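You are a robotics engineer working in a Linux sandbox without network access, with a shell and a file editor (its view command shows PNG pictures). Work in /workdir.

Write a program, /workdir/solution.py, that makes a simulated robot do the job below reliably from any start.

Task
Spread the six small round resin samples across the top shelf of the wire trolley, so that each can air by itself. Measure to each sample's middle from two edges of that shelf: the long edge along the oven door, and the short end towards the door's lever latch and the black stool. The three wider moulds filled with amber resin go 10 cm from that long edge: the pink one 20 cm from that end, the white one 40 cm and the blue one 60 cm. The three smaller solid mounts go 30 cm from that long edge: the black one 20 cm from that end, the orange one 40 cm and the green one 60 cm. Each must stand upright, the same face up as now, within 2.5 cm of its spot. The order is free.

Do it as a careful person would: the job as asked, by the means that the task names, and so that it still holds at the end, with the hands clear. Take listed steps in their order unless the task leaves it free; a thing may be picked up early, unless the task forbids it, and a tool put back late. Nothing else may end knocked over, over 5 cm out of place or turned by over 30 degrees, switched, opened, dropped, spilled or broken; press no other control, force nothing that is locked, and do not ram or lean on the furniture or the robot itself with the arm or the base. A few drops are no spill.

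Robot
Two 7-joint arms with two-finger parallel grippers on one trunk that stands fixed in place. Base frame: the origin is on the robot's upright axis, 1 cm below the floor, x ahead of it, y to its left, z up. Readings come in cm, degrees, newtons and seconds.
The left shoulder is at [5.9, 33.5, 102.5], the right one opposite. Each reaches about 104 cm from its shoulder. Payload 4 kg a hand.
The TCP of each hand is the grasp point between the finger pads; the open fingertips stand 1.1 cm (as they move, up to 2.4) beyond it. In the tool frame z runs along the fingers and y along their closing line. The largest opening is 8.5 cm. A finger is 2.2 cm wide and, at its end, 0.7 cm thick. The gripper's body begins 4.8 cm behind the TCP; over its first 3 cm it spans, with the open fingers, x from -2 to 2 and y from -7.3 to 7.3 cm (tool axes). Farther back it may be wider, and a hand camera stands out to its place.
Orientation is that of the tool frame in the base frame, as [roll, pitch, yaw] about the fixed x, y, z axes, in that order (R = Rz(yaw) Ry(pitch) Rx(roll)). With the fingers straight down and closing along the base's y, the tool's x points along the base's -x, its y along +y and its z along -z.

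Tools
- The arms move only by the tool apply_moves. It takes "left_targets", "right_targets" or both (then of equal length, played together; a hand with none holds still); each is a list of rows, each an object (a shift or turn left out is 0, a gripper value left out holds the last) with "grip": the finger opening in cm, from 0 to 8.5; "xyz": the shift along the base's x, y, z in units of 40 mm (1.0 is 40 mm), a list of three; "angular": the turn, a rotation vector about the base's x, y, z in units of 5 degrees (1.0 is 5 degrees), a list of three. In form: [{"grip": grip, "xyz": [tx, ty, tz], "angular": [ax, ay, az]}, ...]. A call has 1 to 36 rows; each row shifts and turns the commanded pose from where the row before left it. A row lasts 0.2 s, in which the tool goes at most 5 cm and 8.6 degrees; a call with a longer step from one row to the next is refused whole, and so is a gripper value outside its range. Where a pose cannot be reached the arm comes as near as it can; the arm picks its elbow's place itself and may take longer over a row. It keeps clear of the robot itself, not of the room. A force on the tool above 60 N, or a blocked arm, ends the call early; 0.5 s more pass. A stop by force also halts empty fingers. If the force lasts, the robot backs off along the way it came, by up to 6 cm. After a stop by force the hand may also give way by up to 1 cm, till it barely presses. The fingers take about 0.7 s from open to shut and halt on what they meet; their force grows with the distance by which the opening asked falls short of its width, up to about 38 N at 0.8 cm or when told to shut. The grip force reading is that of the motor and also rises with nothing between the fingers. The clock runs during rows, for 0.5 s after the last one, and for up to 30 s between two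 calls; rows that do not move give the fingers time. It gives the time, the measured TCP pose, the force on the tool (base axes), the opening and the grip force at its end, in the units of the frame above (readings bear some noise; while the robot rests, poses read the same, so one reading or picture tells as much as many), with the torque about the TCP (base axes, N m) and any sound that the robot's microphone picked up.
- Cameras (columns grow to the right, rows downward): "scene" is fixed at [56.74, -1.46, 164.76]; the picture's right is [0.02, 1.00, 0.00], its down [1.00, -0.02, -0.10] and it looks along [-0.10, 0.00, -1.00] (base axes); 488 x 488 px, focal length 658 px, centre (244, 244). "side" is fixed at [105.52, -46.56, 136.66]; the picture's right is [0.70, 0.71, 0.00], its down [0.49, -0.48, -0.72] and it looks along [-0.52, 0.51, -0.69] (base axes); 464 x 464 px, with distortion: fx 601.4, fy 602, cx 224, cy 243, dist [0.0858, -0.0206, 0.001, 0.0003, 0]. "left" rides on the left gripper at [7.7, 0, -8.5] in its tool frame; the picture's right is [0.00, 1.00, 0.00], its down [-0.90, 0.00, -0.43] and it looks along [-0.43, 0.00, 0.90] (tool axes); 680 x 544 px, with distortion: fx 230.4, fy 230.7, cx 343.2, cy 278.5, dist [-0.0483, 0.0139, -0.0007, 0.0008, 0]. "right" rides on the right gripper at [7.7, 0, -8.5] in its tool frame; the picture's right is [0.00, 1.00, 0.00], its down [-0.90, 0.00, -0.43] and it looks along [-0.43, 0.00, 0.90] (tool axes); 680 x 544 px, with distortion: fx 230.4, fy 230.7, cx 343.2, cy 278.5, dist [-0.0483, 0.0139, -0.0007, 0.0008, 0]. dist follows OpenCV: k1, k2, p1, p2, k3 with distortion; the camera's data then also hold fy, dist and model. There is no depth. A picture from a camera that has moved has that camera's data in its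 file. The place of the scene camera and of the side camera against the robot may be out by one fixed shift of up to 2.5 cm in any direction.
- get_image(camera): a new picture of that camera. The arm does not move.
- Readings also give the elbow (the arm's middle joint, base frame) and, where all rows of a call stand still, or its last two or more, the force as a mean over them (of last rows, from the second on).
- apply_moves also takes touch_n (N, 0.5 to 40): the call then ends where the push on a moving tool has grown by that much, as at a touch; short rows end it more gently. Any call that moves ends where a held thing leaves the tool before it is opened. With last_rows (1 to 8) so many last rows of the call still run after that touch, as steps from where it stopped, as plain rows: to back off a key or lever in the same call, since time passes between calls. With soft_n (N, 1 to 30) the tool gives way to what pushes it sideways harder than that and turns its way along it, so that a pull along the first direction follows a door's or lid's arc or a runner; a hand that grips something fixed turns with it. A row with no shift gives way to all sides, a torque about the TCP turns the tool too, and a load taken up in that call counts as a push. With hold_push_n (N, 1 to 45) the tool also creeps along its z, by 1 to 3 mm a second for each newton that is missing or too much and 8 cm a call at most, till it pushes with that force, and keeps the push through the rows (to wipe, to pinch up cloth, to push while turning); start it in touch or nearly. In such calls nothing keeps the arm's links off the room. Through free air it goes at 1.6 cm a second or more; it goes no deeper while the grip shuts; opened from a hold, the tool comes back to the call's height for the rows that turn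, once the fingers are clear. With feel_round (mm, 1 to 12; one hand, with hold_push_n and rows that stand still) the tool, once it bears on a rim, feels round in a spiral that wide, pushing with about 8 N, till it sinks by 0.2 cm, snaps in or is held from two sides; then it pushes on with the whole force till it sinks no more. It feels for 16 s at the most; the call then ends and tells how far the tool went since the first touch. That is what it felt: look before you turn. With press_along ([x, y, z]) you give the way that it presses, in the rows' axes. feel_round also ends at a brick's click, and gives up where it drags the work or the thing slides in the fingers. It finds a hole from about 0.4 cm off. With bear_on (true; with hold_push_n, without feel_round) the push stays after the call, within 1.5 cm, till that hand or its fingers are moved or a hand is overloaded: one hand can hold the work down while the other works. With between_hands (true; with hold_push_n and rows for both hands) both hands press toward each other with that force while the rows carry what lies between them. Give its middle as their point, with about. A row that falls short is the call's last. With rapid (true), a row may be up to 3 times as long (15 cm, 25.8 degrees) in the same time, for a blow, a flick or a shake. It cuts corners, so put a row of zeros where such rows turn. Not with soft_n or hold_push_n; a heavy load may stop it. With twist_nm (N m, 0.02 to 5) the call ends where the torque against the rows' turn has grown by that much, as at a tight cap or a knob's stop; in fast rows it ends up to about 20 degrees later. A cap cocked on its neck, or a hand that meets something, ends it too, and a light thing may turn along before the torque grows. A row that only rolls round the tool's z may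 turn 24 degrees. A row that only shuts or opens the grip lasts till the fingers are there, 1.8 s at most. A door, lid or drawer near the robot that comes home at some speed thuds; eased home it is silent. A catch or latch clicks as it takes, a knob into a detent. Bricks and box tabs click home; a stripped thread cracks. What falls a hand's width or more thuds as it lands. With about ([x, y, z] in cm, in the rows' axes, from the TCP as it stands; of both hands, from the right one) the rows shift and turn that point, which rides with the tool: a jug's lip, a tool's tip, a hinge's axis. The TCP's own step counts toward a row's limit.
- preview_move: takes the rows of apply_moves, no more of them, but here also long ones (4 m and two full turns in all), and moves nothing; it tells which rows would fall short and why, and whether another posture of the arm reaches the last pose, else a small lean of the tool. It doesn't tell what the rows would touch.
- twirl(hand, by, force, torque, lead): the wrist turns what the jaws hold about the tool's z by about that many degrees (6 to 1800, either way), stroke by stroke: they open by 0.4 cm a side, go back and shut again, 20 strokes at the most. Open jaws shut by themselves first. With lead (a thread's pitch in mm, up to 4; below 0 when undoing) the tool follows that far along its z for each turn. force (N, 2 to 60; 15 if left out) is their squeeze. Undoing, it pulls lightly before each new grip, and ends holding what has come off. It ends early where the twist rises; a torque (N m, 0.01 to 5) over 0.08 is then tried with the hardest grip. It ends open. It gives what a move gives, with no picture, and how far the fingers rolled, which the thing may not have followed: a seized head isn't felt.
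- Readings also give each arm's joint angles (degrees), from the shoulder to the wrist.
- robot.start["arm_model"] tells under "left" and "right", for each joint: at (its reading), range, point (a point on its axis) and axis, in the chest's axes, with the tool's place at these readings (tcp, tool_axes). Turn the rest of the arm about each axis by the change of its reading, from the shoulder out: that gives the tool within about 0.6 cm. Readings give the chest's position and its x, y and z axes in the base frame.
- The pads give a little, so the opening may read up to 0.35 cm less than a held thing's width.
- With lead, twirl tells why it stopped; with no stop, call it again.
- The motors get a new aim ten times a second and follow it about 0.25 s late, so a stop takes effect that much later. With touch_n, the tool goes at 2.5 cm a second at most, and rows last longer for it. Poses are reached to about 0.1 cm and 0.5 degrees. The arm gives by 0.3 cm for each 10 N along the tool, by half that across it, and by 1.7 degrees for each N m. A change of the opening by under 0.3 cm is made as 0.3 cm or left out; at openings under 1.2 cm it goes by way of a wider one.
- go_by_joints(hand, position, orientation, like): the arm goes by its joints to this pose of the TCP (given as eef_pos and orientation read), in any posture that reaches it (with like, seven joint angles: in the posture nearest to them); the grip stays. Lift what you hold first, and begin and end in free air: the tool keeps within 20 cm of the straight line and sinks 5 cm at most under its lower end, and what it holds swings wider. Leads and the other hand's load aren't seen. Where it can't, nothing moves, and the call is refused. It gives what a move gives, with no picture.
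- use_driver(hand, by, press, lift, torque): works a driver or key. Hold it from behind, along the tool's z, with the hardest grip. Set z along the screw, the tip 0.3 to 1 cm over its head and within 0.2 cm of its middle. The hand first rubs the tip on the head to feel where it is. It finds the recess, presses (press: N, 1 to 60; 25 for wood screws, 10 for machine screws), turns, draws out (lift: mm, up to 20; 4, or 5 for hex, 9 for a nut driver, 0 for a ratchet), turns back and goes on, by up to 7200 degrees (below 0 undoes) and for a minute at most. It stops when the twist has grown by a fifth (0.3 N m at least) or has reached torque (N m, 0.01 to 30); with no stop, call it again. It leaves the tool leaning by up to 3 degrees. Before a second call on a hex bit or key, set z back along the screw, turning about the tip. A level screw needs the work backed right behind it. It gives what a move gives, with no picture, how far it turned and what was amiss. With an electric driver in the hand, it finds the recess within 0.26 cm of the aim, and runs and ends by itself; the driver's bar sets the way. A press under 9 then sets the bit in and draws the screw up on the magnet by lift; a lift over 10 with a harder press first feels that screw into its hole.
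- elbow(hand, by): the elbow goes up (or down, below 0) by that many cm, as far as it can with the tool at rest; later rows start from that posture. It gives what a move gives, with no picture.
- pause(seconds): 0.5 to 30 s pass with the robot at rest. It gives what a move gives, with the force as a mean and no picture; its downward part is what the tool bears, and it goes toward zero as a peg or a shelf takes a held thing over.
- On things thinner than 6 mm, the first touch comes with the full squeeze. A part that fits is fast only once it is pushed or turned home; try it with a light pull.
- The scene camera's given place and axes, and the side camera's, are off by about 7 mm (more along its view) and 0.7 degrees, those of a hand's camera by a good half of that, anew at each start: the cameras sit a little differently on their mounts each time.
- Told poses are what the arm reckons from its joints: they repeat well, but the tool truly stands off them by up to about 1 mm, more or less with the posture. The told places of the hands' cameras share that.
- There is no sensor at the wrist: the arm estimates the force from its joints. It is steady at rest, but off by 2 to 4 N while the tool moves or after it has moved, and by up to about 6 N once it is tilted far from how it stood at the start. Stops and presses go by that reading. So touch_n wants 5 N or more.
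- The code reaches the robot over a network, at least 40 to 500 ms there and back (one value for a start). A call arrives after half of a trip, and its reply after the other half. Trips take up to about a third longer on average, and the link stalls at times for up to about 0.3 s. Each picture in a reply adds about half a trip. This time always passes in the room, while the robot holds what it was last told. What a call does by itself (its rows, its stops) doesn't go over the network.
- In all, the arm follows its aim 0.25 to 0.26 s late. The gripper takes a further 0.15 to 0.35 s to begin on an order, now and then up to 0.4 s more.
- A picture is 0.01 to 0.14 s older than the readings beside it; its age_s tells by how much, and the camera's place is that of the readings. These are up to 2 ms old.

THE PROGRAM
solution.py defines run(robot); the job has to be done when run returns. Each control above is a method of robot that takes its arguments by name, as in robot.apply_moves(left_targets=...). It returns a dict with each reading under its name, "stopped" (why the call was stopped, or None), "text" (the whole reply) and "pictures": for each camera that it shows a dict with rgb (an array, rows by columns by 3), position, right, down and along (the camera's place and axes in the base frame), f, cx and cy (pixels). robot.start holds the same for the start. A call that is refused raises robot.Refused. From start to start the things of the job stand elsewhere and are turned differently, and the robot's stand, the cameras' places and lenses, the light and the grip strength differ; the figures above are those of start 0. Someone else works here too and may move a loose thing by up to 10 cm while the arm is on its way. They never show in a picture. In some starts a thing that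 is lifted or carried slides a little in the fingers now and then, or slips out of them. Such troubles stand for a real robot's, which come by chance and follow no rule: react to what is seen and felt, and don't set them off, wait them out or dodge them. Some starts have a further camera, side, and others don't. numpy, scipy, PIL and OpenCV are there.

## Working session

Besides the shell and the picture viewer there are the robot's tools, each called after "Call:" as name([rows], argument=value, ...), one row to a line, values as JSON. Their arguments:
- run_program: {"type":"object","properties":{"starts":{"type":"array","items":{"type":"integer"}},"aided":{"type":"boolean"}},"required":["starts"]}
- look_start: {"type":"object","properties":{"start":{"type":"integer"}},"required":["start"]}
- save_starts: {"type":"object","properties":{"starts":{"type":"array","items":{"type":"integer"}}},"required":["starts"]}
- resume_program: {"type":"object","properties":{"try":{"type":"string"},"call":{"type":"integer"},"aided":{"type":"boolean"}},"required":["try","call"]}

Start 0 reads:
t: 0.0
left_eef_pos: [58.46, 22.61, 90.74]
left_orientation: [-180.0, 0.0, 180.0]
left_force: [0.0, 0.0, 0.0]
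left_moment: [0.0, 0.0, 0.0]
left_finger_gap: 8.52
left_finger_force: 0.1
left_joint angles: [-8.6, 42.5, -36.3, 78.8, 25.7, 67.0, 149.6]
left_elbow: [33.81, 37.9, 133.69]
right_eef_pos: [48.34, -24.89, 84.46]
right_orientation: [179.9, 0.1, 180.0]
right_force: [0.0, 0.0, 0.0]
right_moment: [0.0, 0.0, 0.0]
right_finger_gap: 8.52
right_finger_force: 0.2
right_joint angles: [-18.0, 39.3, -43.7, 105.1, 34.8, 49.9, 137.4]
right_elbow: [30.8, -41.82, 135.32]
chest position: [-0.01, 0.01, 102.48]
chest axes: [[1.0, -0.0004, 0.0], [0.0004, 1.0, 0.0], [0.0, 0.0, 1.0]]
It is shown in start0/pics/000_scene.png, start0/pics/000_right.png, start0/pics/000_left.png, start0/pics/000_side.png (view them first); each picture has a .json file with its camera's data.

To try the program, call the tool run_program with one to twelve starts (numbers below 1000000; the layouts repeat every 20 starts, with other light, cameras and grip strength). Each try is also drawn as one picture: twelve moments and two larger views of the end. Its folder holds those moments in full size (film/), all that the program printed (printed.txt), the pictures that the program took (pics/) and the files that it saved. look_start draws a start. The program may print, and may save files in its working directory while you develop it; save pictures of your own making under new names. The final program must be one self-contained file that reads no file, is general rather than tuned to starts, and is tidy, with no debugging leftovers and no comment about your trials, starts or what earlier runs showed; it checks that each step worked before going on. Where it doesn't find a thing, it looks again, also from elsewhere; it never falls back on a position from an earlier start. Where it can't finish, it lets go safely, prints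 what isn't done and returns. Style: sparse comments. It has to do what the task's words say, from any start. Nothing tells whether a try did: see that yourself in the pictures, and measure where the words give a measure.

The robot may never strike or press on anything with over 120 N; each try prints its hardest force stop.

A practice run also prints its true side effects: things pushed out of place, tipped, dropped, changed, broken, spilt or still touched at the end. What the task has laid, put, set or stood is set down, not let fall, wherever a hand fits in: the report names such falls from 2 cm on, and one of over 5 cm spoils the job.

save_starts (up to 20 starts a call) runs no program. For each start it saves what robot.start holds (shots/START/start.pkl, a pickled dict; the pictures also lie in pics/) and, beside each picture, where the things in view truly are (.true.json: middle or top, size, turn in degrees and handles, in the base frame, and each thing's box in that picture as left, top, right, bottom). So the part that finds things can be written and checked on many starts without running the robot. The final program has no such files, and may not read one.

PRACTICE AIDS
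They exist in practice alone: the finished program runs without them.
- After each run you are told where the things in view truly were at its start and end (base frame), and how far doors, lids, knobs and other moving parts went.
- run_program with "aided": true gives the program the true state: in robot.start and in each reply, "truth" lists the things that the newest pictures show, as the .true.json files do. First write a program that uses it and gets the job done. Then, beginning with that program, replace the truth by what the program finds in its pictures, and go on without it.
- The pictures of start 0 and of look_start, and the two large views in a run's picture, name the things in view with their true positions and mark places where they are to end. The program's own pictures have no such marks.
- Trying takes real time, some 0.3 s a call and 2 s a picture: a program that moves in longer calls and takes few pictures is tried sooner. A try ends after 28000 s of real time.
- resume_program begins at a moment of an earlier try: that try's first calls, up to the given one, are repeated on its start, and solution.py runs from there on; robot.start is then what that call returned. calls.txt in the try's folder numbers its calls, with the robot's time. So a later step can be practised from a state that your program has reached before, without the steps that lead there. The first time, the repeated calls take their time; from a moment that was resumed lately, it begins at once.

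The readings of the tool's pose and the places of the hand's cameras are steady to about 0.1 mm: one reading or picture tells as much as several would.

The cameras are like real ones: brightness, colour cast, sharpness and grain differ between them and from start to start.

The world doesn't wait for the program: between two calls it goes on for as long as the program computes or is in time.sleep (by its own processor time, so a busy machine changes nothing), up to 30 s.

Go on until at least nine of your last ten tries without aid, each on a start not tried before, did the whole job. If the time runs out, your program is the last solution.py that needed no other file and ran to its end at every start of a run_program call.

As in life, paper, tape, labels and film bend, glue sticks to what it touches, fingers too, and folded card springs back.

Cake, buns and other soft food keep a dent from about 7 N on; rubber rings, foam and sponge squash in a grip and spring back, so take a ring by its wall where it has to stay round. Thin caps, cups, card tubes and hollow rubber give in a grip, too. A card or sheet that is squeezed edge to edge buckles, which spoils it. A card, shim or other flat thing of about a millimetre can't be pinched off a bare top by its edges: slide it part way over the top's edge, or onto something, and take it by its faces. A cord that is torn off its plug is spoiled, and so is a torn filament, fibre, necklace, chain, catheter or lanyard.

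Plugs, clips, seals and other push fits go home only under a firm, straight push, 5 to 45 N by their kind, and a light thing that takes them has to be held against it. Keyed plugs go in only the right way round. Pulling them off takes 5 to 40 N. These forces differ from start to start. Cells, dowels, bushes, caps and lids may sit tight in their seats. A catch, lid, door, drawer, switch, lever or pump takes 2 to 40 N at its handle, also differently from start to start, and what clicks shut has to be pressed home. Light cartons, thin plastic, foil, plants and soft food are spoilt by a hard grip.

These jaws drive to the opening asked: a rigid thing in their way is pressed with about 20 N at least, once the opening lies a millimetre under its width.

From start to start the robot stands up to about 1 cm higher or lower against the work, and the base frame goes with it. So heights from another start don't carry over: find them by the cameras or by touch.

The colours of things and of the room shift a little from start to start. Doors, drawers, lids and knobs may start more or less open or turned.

```bash
cd /workdir; ls -laR . | head -50; for f in start0/pics/*.json; do echo $f; cat $f; echo; done; nproc; python3 -c "import cv2, scipy, numpy; print(cv2.__version__, scipy.__version__, numpy.__version__)"
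```

```text
.:
total 16
drwxr-xr-x  4 agent agent 4096 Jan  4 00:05 .
drwxr-xr-x 22 root  root  4096 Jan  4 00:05 ..
drwxr-xr-x  2 agent agent 4096 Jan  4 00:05 pics
drwxr-xr-x  3 agent agent 4096 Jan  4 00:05 start0

./pics:
total 8
drwxr-xr-x 2 agent agent 4096 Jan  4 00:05 .
drwxr-xr-x 4 agent agent 4096 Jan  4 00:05 ..

./start0:
total 12
drwxr-xr-x 3 agent agent 4096 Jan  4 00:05 .
drwxr-xr-x 4 agent agent 4096 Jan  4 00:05 ..
drwxr-xr-x 2 agent agent 4096 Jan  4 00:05 pics

./start0/pics:
total 1760
drwxr-xr-x 2 agent agent   4096 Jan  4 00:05 .
drwxr-xr-x 3 agent agent   4096 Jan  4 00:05 ..
-rw-r--r-- 1 agent agent    270 Jan  1  1970 000_left.json
-rw-r--r-- 1 agent agent 455663 Jan  1  1970 000_left.png
-rw-r--r-- 1 agent agent    269 Jan  1  1970 000_right.json
-rw-r--r-- 1 agent agent 546662 Jan  1  1970 000_right.png
-rw-r--r-- 1 agent agent    195 Jan  1  1970 000_scene.json
-rw-r--r-- 1 agent agent 378570 Jan  1  1970 000_scene.png
-rw-r--r-- 1 agent agent    274 Jan  1  1970 000_side.json
-rw-r--r-- 1 agent agent 386489 Jan  1  1970 000_side.png
start0/pics/000_left.json
{"position": [50.85, 22.53, 99.14], "right": [0.0004, 1.0, -0.0017], "down": [0.9018, 0.0003, 0.432], "along": [0.432, -0.0017, -0.9018], "f": 230.4, "cx": 343.2, "cy": 278.5, "fy": 230.7, "dist": [-0.0483, 0.0139, -0.0007, 0.0008, 0], "model": "radial", "age_s": 0.052}
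start0/pics/000_right.json
{"position": [40.57, -24.88, 92.91], "right": [0.0002, 1.0, -0.0001], "down": [0.901, -0.0001, 0.434], "along": [0.434, -0.0002, -0.901], "f": 230.4, "cx": 343.2, "cy": 278.5, "fy": 230.7, "dist": [-0.0483, 0.0139, -0.0007, 0.0008, 0], "model": "radial", "age_s": 0.05}
start0/pics/000_scene.json
{"position": [56.74, -1.46, 164.76], "right": [0.0154, 0.9999, 0.0], "down": [0.9952, -0.0153, -0.0966], "along": [-0.0966, 0.0015, -0.9953], "f": 657.9, "cx": 244.0, "cy": 244.0, "age_s": 0.064}
start0/pics/000_side.json
{"position": [105.52, -46.56, 136.66], "right": [0.7009, 0.7132, 0.0], "down": [0.4921, -0.4836, -0.7239], "along": [-0.5163, 0.5074, -0.6899], "f": 601.4, "cx": 224.0, "cy": 243.0, "fy": 602.0, "dist": [0.0858, -0.0206, 0.001, 0.0003, 0], "model": "radial", "age_s": 0.058}
2
4.12.0 1.16.1 2.3.5
```

View /workdir/start0/pics/000_scene.png

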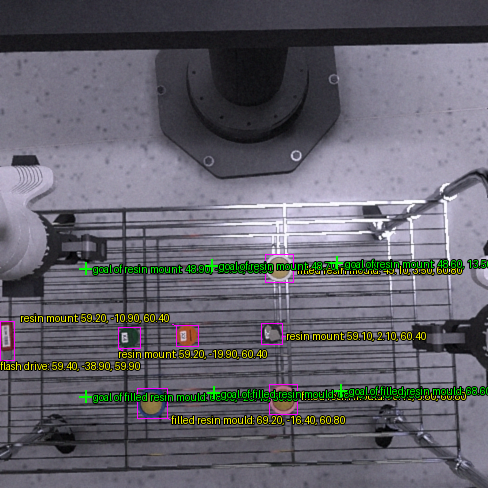

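View /workdir/start0/pics/000_right.png

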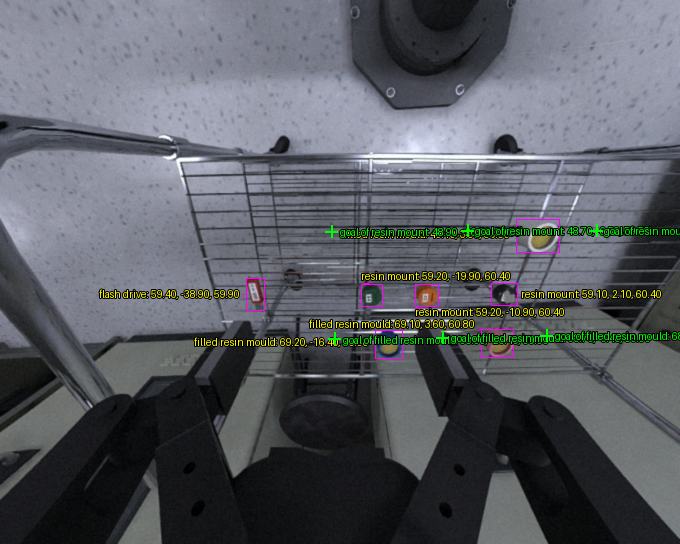

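View /workdir/start0/pics/000_left.png

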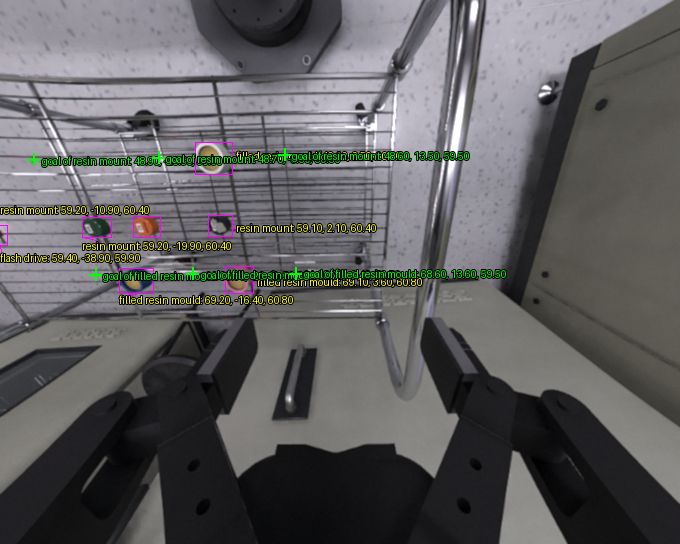

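View /workdir/start0/pics/000_side.png

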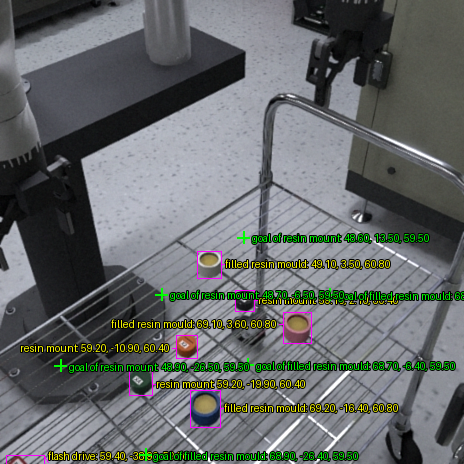

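Call:
save_starts(starts=[0,1,2,3,4,5,6,7,8,9,10,11,12,13,14,15,16,17,18,19])

```text
shots/0: start.pkl, pics/000_scene.true.json, pics/000_right.true.json, pics/000_left.true.json, pics/000_side.true.json
shots/1: start.pkl, pics/000_scene.true.json, pics/000_right.true.json, pics/000_left.true.json, pics/000_side.true.json
shots/2: start.pkl, pics/000_scene.true.json, pics/000_right.true.json, pics/000_left.true.json, pics/000_side.true.json
shots/3: start.pkl, pics/000_scene.true.json, pics/000_right.true.json, pics/000_left.true.json, pics/000_side.true.json
shots/4: start.pkl, pics/000_scene.true.json, pics/000_right.true.json, pics/000_left.true.json, pics/000_side.true.json
shots/5: start.pkl, pics/000_scene.true.json, pics/000_right.true.json, pics/000_left.true.json, pics/000_side.true.json
shots/6: start.pkl, pics/000_scene.true.json, pics/000_right.true.json, pics/000_left.true.json, pics/000_side.true.json
shots/7: start.pkl, pics/000_scene.true.json, pics/000_right.true.json, pics/000_left.true.json, pics/000_side.true.json
shots/8: start.pkl, pics/000_scene.true.json, pics/000_right.true.json, pics/000_left.true.json, pics/000_side.true.json
shots/9: start.pkl, pics/000_scene.true.json, pics/000_right.true.json, pics/000_left.true.json, pics/000_side.true.json
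shots/10: start.pkl, pics/000_scene.true.json, pics/000_right.true.json, pics/000_left.true.json, pics/000_side.true.json
shots/11: start.pkl, pics/000_scene.true.json, pics/000_right.true.json, pics/000_left.true.json, pics/000_side.true.json
shots/12: start.pkl, pics/000_scene.true.json, pics/000_right.true.json, pics/000_left.true.json, pics/000_side.true.json
shots/13: start.pkl, pics/000_scene.true.json, pics/000_right.true.json, pics/000_left.true.json, pics/000_side.true.json
shots/14: start.pkl, pics/000_scene.true.json, pics/000_right.true.json, pics/000_left.true.json, pics/000_side.true.json
shots/15: start.pkl, pics/000_scene.true.json, pics/000_right.true.json, pics/000_left.true.json, pics/000_side.true.json
shots/16: start.pkl, pics/000_scene.true.json, pics/000_right.true.json, pics/000_left.true.json, pics/000_side.true.json
shots/17: start.pkl, pics/000_scene.true.json, pics/000_right.true.json, pics/000_left.true.json, pics/000_side.true.json
shots/18: start.pkl, pics/000_scene.true.json, pics/000_right.true.json, pics/000_left.true.json, pics/000_side.true.json
shots/19: start.pkl, pics/000_scene.true.json, pics/000_right.true.json, pics/000_left.true.json, pics/000_side.true.json
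```

```bash
cd /workdir; ls shots/0 shots/0/pics; cat shots/0/pics/000_scene.true.json; echo; cat shots/0/pics/000_right.true.json; python3 -c "
import pickle
d=pickle.load(open('shots/0/start.pkl','rb'))
for k,v in d.items():
    if k=='pictures':
        for c,p in v.items(): print(c,{a:(b if a!='rgb' else b.shape) for a,b in p.items()})
    else: print(k,':',v)
"
```

```text
shots/0:
pics
start.pkl

shots/0/pics:
000_left.json
000_left.png
000_left.true.json
000_right.json
000_right.png
000_right.true.json
000_scene.json
000_scene.png
000_scene.true.json
000_side.json
000_side.png
000_side.true.json
{"time_s": 0.0, "things": [{"name": "filled resin mould", "centre": [69.1, 3.6, 60.8], "size": [4.2, 4.1, 2.6], "yaw": 4.0, "tilt": 0, "foot_top_z": [59.5, 62.1], "box": [269, 384, 297, 414]}, {"name": "wire trolley top shelf", "top": [59.2, -7.9, 59.5], "size": [36.0, 70.0], "yaw": 0.0}, {"name": "filled resin mould", "centre": [49.1, 3.5, 60.8], "size": [4.2, 4.1, 2.6], "yaw": 4.0, "tilt": 0, "foot_top_z": [59.5, 62.1], "box": [265, 254, 293, 282]}, {"name": "filled resin mould", "centre": [69.2, -16.4, 60.8], "size": [4.2, 4.1, 2.6], "yaw": 4.0, "tilt": 0, "foot_top_z": [59.5, 62.1], "box": [137, 388, 167, 418]}, {"name": "resin mount", "centre": [59.1, 2.1, 60.4], "size": [3.2, 3.1, 1.8], "yaw": 4.0, "tilt": 0, "foot_top_z": [59.5, 61.3], "box": [261, 323, 282, 344]}, {"name": "resin mount", "centre": [59.2, -10.9, 60.4], "size": [3.2, 3.1, 1.8], "yaw": 4.0, "tilt": 0, "foot_top_z": [59.5, 61.3], "box": [176, 325, 198, 346]}, {"name": "resin mount", "centre": [59.2, -19.9, 60.4], "size": [3.2, 3.1, 1.8], "yaw": 4.0, "tilt": 0, "foot_top_z": [59.5, 61.3], "box": [118, 327, 140, 348]}, {"name": "flash drive", "centre": [59.4, -38.9, 59.9], "size": [5.8, 1.9, 1.0], "yaw":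 4.0, "tilt": 0, "foot_top_z": [59.5, 60.4], "box": [0, 321, 14, 360]}]}
{"time_s": 0.0, "things": [{"name": "filled resin mould", "centre": [69.1, 3.6, 60.8], "size": [4.2, 4.1, 2.6], "yaw": 4.0, "tilt": 0, "foot_top_z": [59.5, 62.1], "box": [481, 329, 513, 357]}, {"name": "wire trolley top shelf", "top": [59.2, -7.9, 59.5], "size": [36.0, 70.0], "yaw": 0.0}, {"name": "filled resin mould", "centre": [49.1, 3.5, 60.8], "size": [4.2, 4.1, 2.6], "yaw": 4.0, "tilt": 0, "foot_top_z": [59.5, 62.1], "box": [516, 219, 559, 252]}, {"name": "filled resin mould", "centre": [69.2, -16.4, 60.8], "size": [4.2, 4.1, 2.6], "yaw": 4.0, "tilt": 0, "foot_top_z": [59.5, 62.1], "box": [375, 330, 402, 358]}, {"name": "resin mount", "centre": [59.1, 2.1, 60.4], "size": [3.2, 3.1, 1.8], "yaw": 4.0, "tilt": 0, "foot_top_z": [59.5, 61.3], "box": [491, 283, 517, 305]}, {"name": "resin mount", "centre": [59.2, -10.9, 60.4], "size": [3.2, 3.1, 1.8], "yaw": 4.0, "tilt": 0, "foot_top_z": [59.5, 61.3], "box": [415, 284, 438, 306]}, {"name": "resin mount", "centre": [59.2, -19.9, 60.4], "size": [3.2, 3.1, 1.8], "yaw": 4.0, "tilt": 0, "foot_top_z": [59.5, 61.3], "box": [361, 284, 382, 306]}, {"name": "flash drive", "centre": [59.4, -38.9, 59.9], "size": [5.8, 1.9, 1.0], "yaw": 4.0, "tilt": 0, "foot_top_z": [59.5, 60.4], "box": [246, 278, 264, 310]}]}stopped : None
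text : t: 0.0
left_eef_pos: [58.46, 22.61, 90.74]
left_orientation: [-180.0, 0.0, 180.0]
left_force: [0.0, 0.0, 0.0]
left_moment: [0.0, 0.0, 0.0]
left_finger_gap: 8.52
left_finger_force: 0.1
left_joint angles: [-8.6, 42.5, -36.3, 78.8, 25.7, 67.0, 149.6]
left_elbow: [33.81, 37.9, 133.69]
right_eef_pos: [48.34, -24.89, 84.46]
right_orientation: [179.9, 0.1, 180.0]
right_force: [0.0, 0.0, 0.0]
right_moment: [0.0, 0.0, 0.0]
right_finger_gap: 8.52
right_finger_force: 0.2
right_joint angles: [-18.0, 39.3, -43.7, 105.1, 34.8, 49.9, 137.4]
right_elbow: [30.8, -41.82, 135.32]
chest position: [-0.01, 0.01, 102.48]
chest axes: [[1.0, -0.0004, 0.0], [0.0004, 1.0, 0.0], [0.0, 0.0, 1.0]]
t : 0.0
left_eef_pos : [58.46, 22.61, 90.74]
left_orientation : [-180.0, 0.0, 180.0]
left_force : [0.0, 0.0, 0.0]
left_moment : [0.0, 0.0, 0.0]
left_finger_gap : 8.52
left_finger_force : 0.1
left_joint angles : [-8.6, 42.5, -36.3, 78.8, 25.7, 67.0, 149.6]
left_elbow : [33.81, 37.9, 133.69]
right_eef_pos : [48.34, -24.89, 84.46]
right_orientation : [179.9, 0.1, 180.0]
right_force : [0.0, 0.0, 0.0]
right_moment : [0.0, 0.0, 0.0]
right_finger_gap : 8.52
right_finger_force : 0.2
right_joint angles : [-18.0, 39.3, -43.7, 105.1, 34.8, 49.9, 137.4]
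right_elbow : [30.8, -41.82, 135.32]
chest position : [-0.01, 0.01, 102.48]
chest axes : [[1.0, -0.0004, 0.0], [0.0004, 1.0, 0.0], [0.0, 0.0, 1.0]]
scene {'position': array([ 56.74,  -1.46, 164.76]), 'right': array([0.0154, 0.9999, 0.    ]), 'down': array([ 0.9952, -0.0153, -0.0966]), 'along': array([-0.0966,  0.0015, -0.9953]), 'f': 657.9, 'cx': 244.0, 'cy': 244.0, 'age_s': 0.064, 'rgb': (488, 488, 3)}
right {'position': array([ 40.57, -24.88,  92.91]), 'right': array([ 2.e-04,  1.e+00, -1.e-04]), 'down': array([ 9.01e-01, -1.00e-04,  4.34e-01]), 'along': array([ 4.34e-01, -2.00e-04, -9.01e-01]), 'f': 230.4, 'cx': 343.2, 'cy': 278.5, 'fy': 230.7, 'dist': array([-0.0483,  0.0139, -0.0007,  0.0008,  0.    ]), 'model': 'radial', 'age_s': 0.05, 'rgb': (544, 680, 3)}
left {'position': array([50.85, 22.53, 99.14]), 'right': array([ 4.0e-04,  1.0e+00, -1.7e-03]), 'down': array([9.018e-01, 3.000e-04, 4.320e-01]), 'along': array([ 0.432 , -0.0017, -0.9018]), 'f': 230.4, 'cx': 343.2, 'cy': 278.5, 'fy': 230.7, 'dist': array([-0.0483,  0.0139, -0.0007,  0.0008,  0.    ]), 'model': 'radial', 'age_s': 0.052, 'rgb': (544, 680, 3)}
side {'position': array([105.52, -46.56, 136.66]), 'right': array([0.7009, 0.7132, 0.    ]), 'down': array([ 0.4921, -0.4836, -0.7239]), 'along': array([-0.5163,  0.5074, -0.6899]), 'f': 601.4, 'cx': 224.0, 'cy': 243.0, 'fy': 602.0, 'dist': array([ 0.0858, -0.0206,  0.001 ,  0.0003,  0.    ]), 'model': 'radial', 'age_s': 0.058, 'rgb': (464, 464, 3)}
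arm_model : {'left': {'at': [-8.61, 42.53, -36.25, 78.77, 25.72, 67.01, 149.56], 'range': [[-175.0, 175.0], [-126.0, 126.0], [-175.0, 175.0], [2.0, 145.0], [-175.0, 175.0], [-117.0, 117.0], [-175.0, 175.0]], 'point': [[6.0, 33.0, -12.84], [5.92, 33.53, 0.0], [19.88, 36.29, 15.5], [33.75, 37.87, 31.26], [50.08, 27.6, 23.36], [58.48, 22.64, 19.22], [58.46, 22.63, 2.48]], 'axis': [[0.0, 0.0, -1.0], [-0.1497, 0.9887, 0.0], [0.6683, 0.1012, 0.737], [0.3101, 0.8626, -0.3997], [0.7933, -0.4665, -0.3912], [0.5068, 0.8621, -0.0003], [-0.0008, 0.0001, -1.0]], 'slides': [False, False, False, False, False, False, False], 'tcp': [58.45, 22.63, -11.73], 'tool_axes': [[-1.0, 0.0002, 0.0008], [0.0002, 1.0, 0.0001], [-0.0008, 0.0001, -1.0]]}, 'right': {'at': [-17.96, 39.27, -43.71, 105.05, 34.8, 49.88, 137.38], 'range': [[-175.0, 175.0], [-126.0, 126.0], [-175.0, 175.0], [2.0, 145.0], [-175.0, 175.0], [-117.0, 117.0], [-175.0, 175.0]], 'point': [[6.0, -33.0, -12.84], [5.83, -33.51, 0.0], [18.3, -38.22, 16.29], [30.79, -41.79, 32.85], [42.35, -30.43, 19.73], [48.31, -24.92, 12.92], [48.32, -24.88, -3.82]], 'axis': [[0.0, 0.0, 1.0], [0.3084, 0.9512, 0.0], [-0.6021, 0.1952, -0.7742], [-0.2859, 0.8526, 0.4374], [-0.5635, -0.5188, 0.6429], [-0.6771, 0.7359, 0.0003], [-0.0012, -0.0016, 1.0]], 'slides': [False, False, False, False, False, False, False], 'tcp': [48.34, -24.86, -18.03], 'tool_axes': [[-1.0, 0.0001, -0.0012], [0.0001, 1.0, 0.0016], [0.0012, 0.0016, -1.0]]}}
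```

```bash
cd /workdir; mkdir -p dev; cat > dev/mont.py <<'E'
import pickle,numpy as np,cv2,sys
def mont(ims,n):
    h=max(i.shape[0] for i in ims);w=max(i.shape[1] for i in ims)
    out=np.zeros((h*((len(ims)+n-1)//n),w*n,3),np.uint8)
    for k,i in enumerate(ims): out[(k//n)*h:(k//n)*h+i.shape[0],(k%n)*w:(k%n)*w+i.shape[1]]=i
    return out
if __name__=='__main__':
    for cam in ['scene','side','left','right']:
        ims=[]
        for s in range(20):
            d=pickle.load(open(f'shots/{s}/start.pkl','rb'))
            im=np.ascontiguousarray(d['pictures'][cam]['rgb'][:,:,::-1]).copy()
            cv2.putText(im,str(s),(5,25),0,0.9,(0,255,255),2)
            ims.append(im)
        if cam in('scene','side'):
            cv2.imwrite(f'dev/m_{cam}0.png',mont(ims[:12],4));cv2.imwrite(f'dev/m_{cam}1.png',mont(ims[12:],4))
        else:
            for k in range(0,20,9): cv2.imwrite(f'dev/m_{cam}{k//9}.png',mont(ims[k:k+9],3))
E
python3 dev/mont.py
```

```text
(no output)
```

View /workdir/dev/m_scene0.png

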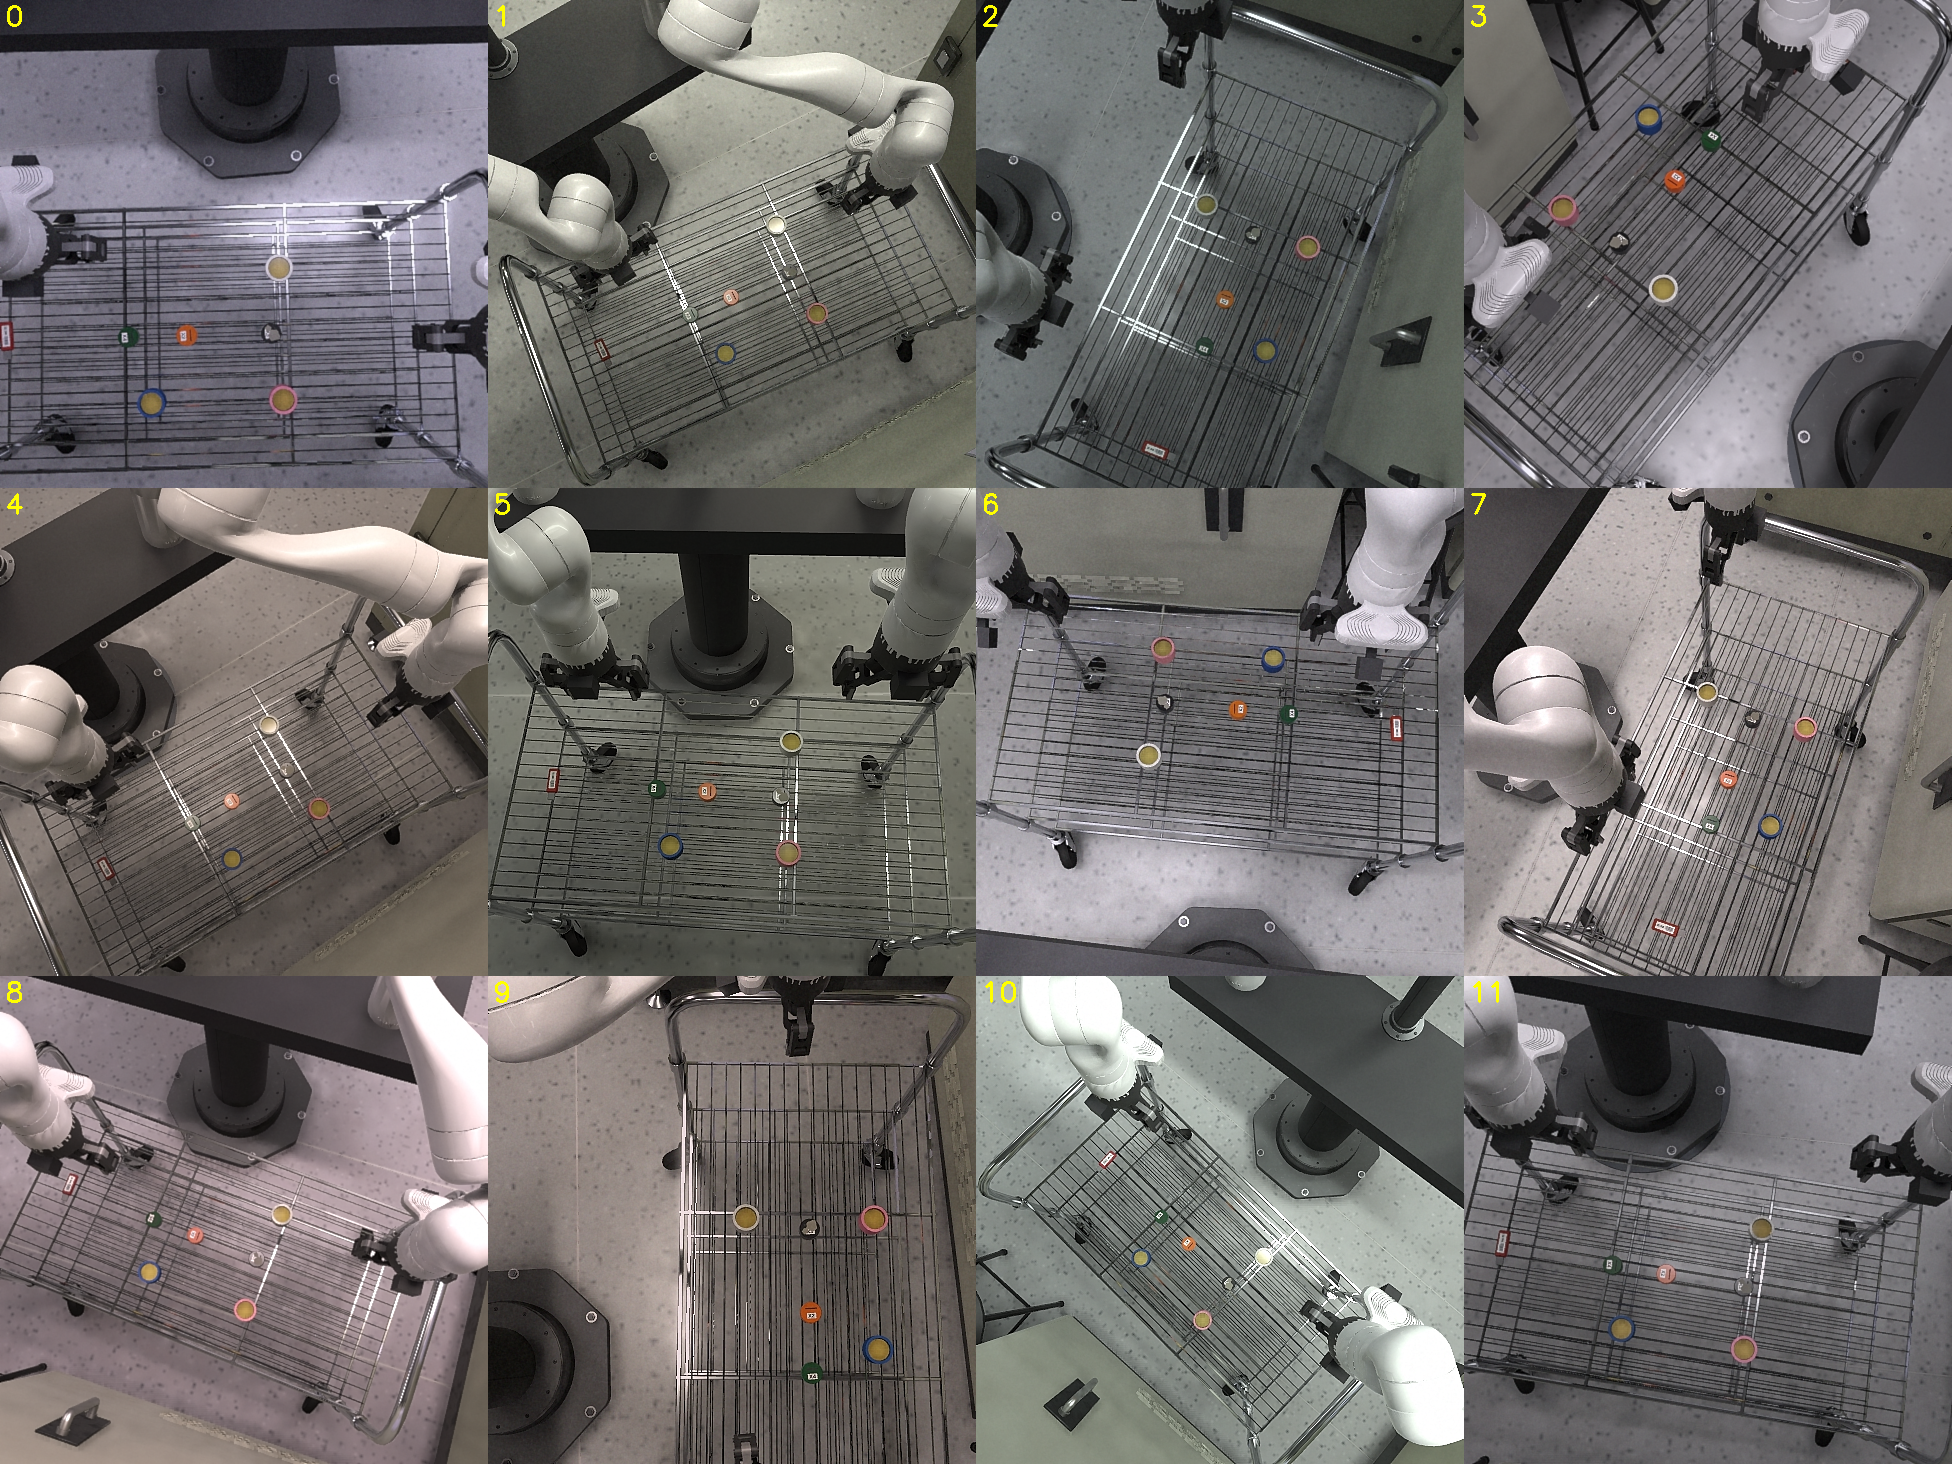

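```bash
cd /workdir; cat > dev/tab.py <<'E'
import pickle,json,glob,sys
for s in range(20):
    d=pickle.load(open(f'shots/{s}/start.pkl','rb'))
    th={}
    for f in glob.glob(f'shots/{s}/pics/*.true.json'):
        for t in json.load(open(f))['things']:
            th[(t['name'],tuple(t.get('centre',t.get('top'))))]=t
    print(s,list(d['pictures']),d['left_eef_pos'],d['left_orientation'],d['right_eef_pos'],d['right_orientation'],d['chest position'])
    print('    cams',[(c,p['rgb'].shape[:2],p['f']) for c,p in d['pictures'].items()])
    for k,t in sorted(th.items()): print('     ',k,t['size'],t['yaw'],t.get('tilt'))
E
python3 dev/tab.py | head -150
```

```text
0 ['scene', 'right', 'left', 'side'] [58.46, 22.61, 90.74] [-180.0, 0.0, 180.0] [48.34, -24.89, 84.46] [179.9, 0.1, 180.0] [-0.01, 0.01, 102.48]
    cams [('scene', (488, 488), 657.9), ('right', (544, 680), 230.4), ('left', (544, 680), 230.4), ('side', (464, 464), 601.4)]
      ('filled resin mould', (49.1, 3.5, 60.8)) [4.2, 4.1, 2.6] 4.0 0
      ('filled resin mould', (69.1, 3.6, 60.8)) [4.2, 4.1, 2.6] 4.0 0
      ('filled resin mould', (69.2, -16.4, 60.8)) [4.2, 4.1, 2.6] 4.0 0
      ('flash drive', (59.4, -38.9, 59.9)) [5.8, 1.9, 1.0] 4.0 0
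      ('resin mount', (59.1, 2.1, 60.4)) [3.2, 3.1, 1.8] 4.0 0
      ('resin mount', (59.2, -19.9, 60.4)) [3.2, 3.1, 1.8] 4.0 0
      ('resin mount', (59.2, -10.9, 60.4)) [3.2, 3.1, 1.8] 4.0 0
      ('wire trolley top shelf', (59.2, -7.9, 59.5)) [36.0, 70.0] 0.0 None
1 ['scene', 'right', 'left', 'side'] [59.13, 44.05, 82.94] [180.0, 0.0, 179.9] [46.01, 0.12, 84.37] [-180.0, 0.0, 179.9] [0.01, 0.0, 102.48]
    cams [('scene', (488, 488), 670.4), ('right', (544, 680), 230.4), ('left', (544, 680), 230.4), ('side', (464, 464), 604.9)]
      ('filled resin mould', (50.5, 30.3, 60.5)) [4.2, 4.1, 2.6] -6.0 0
      ('filled resin mould', (67.1, 7.4, 60.5)) [4.2, 4.1, 2.6] -6.0 0
      ('filled resin mould', (70.3, 27.1, 60.5)) [4.2, 4.1, 2.6] -6.0 0
      ('flash drive', (53.6, -13.2, 59.7)) [5.8, 1.9, 1.0] -6.0 0
      ('resin mount', (56.6, 5.5, 60.1)) [3.2, 3.1, 1.8] -6.0 0
      ('resin mount', (58.1, 14.4, 60.1)) [3.2, 3.1, 1.8] -6.0 0
      ('resin mount', (60.2, 27.2, 60.1)) [3.2, 3.1, 1.8] -6.0 0
      ('wire trolley top shelf', (58.6, 17.4, 59.2)) [36.0, 70.0] -9.0 None
2 ['scene', 'right', 'left', 'side'] [57.22, 25.64, 88.8] [180.0, 0.0, -180.0] [52.57, -13.98, 81.51] [179.9, 0.1, -180.0] [-0.02, -0.0, 102.49]
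    cams [('scene', (488, 488), 578.8), ('right', (544, 680), 230.4), ('left', (544, 680), 230.4), ('side', (464, 464), 638.7)]
      ('filled resin mould', (63.7, 14.3, 58.8)) [4.2, 4.1, 2.6] 2.0 0
      ('filled resin mould', (83.4, -6.0, 58.8)) [4.2, 4.1, 2.6] 2.0 0
      ('filled resin mould', (83.7, 14.0, 58.8)) [4.2, 4.1, 2.6] 2.0 0
      ('flash drive', (73.0, -28.3, 58.0)) [5.8, 1.9, 1.0] 2.0 0
      ('resin mount', (73.3, -9.3, 58.4)) [3.2, 3.1, 1.8] 2.0 0
      ('resin mount', (73.5, -0.3, 58.4)) [3.2, 3.1, 1.8] 2.0 0
      ('resin mount', (73.7, 12.7, 58.4)) [3.2, 3.1, 1.8] 2.0 0
      ('wire trolley top shelf', (73.5, 2.7, 57.5)) [36.0, 70.0] -1.0 None
3 ['scene', 'right', 'left', 'side'] [62.29, 23.53, 81.02] [-179.9, 0.0, 179.9] [51.68, -16.87, 78.62] [180.0, 0.1, -179.9] [0.01, 0.02, 102.47]
    cams [('scene', (488, 488), 670.4), ('right', (544, 680), 230.4), ('left', (544, 680), 230.4), ('side', (464, 464), 565.7)]
      ('filled resin mould', (51.9, 10.3, 59.5)) [4.2, 4.1, 2.6] 0.0 0
      ('filled resin mould', (70.4, -11.0, 59.5)) [4.2, 4.1, 2.6] 0.0 0
      ('filled resin mould', (71.8, 8.9, 59.5)) [4.2, 4.1, 2.6] 0.0 0
      ('flash drive', (58.9, -32.8, 58.6)) [5.8, 1.9, 1.0] 0.0 0
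      ('resin mount', (60.2, -13.8, 59.1)) [3.2, 3.1, 1.8] 0.0 0
      ('resin mount', (60.8, -4.8, 59.1)) [3.2, 3.1, 1.8] 0.0 0
      ('resin mount', (61.7, 8.1, 59.1)) [3.2, 3.1, 1.8] 0.0 0
      ('wire trolley', (61.0, -1.9, 45.2)) [45.2, 80.1, 68.1] -4.0 0
      ('wire trolley top shelf', (61.0, -1.9, 58.2)) [36.0, 70.0] -4.0 None
4 ['scene', 'right', 'left', 'side'] [63.38, 44.13, 82.2] [-180.0, 0.0, 179.9] [45.93, -2.07, 82.8] [180.0, 0.0, -180.0] [-0.01, 0.0, 102.49]
    cams [('scene', (488, 488), 503.8), ('right', (544, 680), 230.4), ('left', (544, 680), 230.4), ('side', (464, 464), 558.3)]
      ('filled resin mould', (49.3, 28.9, 59.8)) [4.2, 4.1, 2.6] -2.0 0
      ('filled resin mould', (67.2, 7.0, 59.8)) [4.2, 4.1, 2.6] -2.0 0
      ('filled resin mould', (69.2, 26.9, 59.8)) [4.2, 4.1, 2.6] -2.0 0
      ('flash drive', (55.0, -14.4, 59.0)) [5.8, 1.9, 1.0] -2.0 0
      ('resin mount', (56.9, 4.5, 59.4)) [3.2, 3.1, 1.8] -2.0 0
      ('resin mount', (57.8, 13.5, 59.4)) [3.2, 3.1, 1.8] -2.0 0
      ('resin mount', (59.1, 26.4, 59.4)) [3.2, 3.1, 1.8] -2.0 0
      ('wire trolley top shelf', (58.1, 16.5, 58.5)) [36.0, 70.0] -6.0 None
5 ['scene', 'right', 'left', 'side'] [56.78, 26.65, 90.43] [-179.9, 0.0, -179.9] [52.8, -12.97, 80.4] [180.0, 0.0, 179.9] [0.01, 0.0, 102.48]
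    cams [('scene', (488, 488), 572.2), ('right', (544, 680), 230.4), ('left', (544, 680), 230.4), ('side', (464, 464), 467.2)]
      ('filled resin mould', (52.8, 16.9, 60.4)) [4.2, 4.1, 2.6] 2.0 0
      ('filled resin mould', (72.1, -3.8, 60.4)) [4.2, 4.1, 2.6] 2.0 0
      ('filled resin mould', (72.8, 16.2, 60.4)) [4.2, 4.1, 2.6] 2.0 0
      ('flash drive', (61.4, -25.9, 59.6)) [5.8, 1.9, 1.0] 2.0 0
      ('resin mount', (62.0, -6.9, 60.0)) [3.2, 3.1, 1.8] 2.0 0
      ('resin mount', (62.3, 2.1, 60.0)) [3.2, 3.1, 1.8] 2.0 0
      ('resin mount', (62.8, 15.1, 60.0)) [3.2, 3.1, 1.8] 2.0 0
      ('wire trolley top shelf', (62.4, 5.1, 59.1)) [36.0, 70.0] -2.0 None
6 ['scene', 'right', 'left', 'side'] [59.74, 33.96, 84.95] [180.0, 0.0, -180.0] [58.42, -11.17, 89.93] [180.0, 0.0, -180.0] [0.02, -0.01, 102.48]
    cams [('scene', (488, 488), 593.9), ('right', (544, 680), 230.4), ('left', (544, 680), 230.4), ('side', (464, 464), 446.6)]Traceback (most recent call last):
  File "/workdir/dev/tab.py", line 10, in <module>
    for k,t in sorted(th.items()): print('     ',k,t['size'],t['yaw'],t.get('tilt'))
                                                   ~^^^^^^^^
KeyError: 'size'
```

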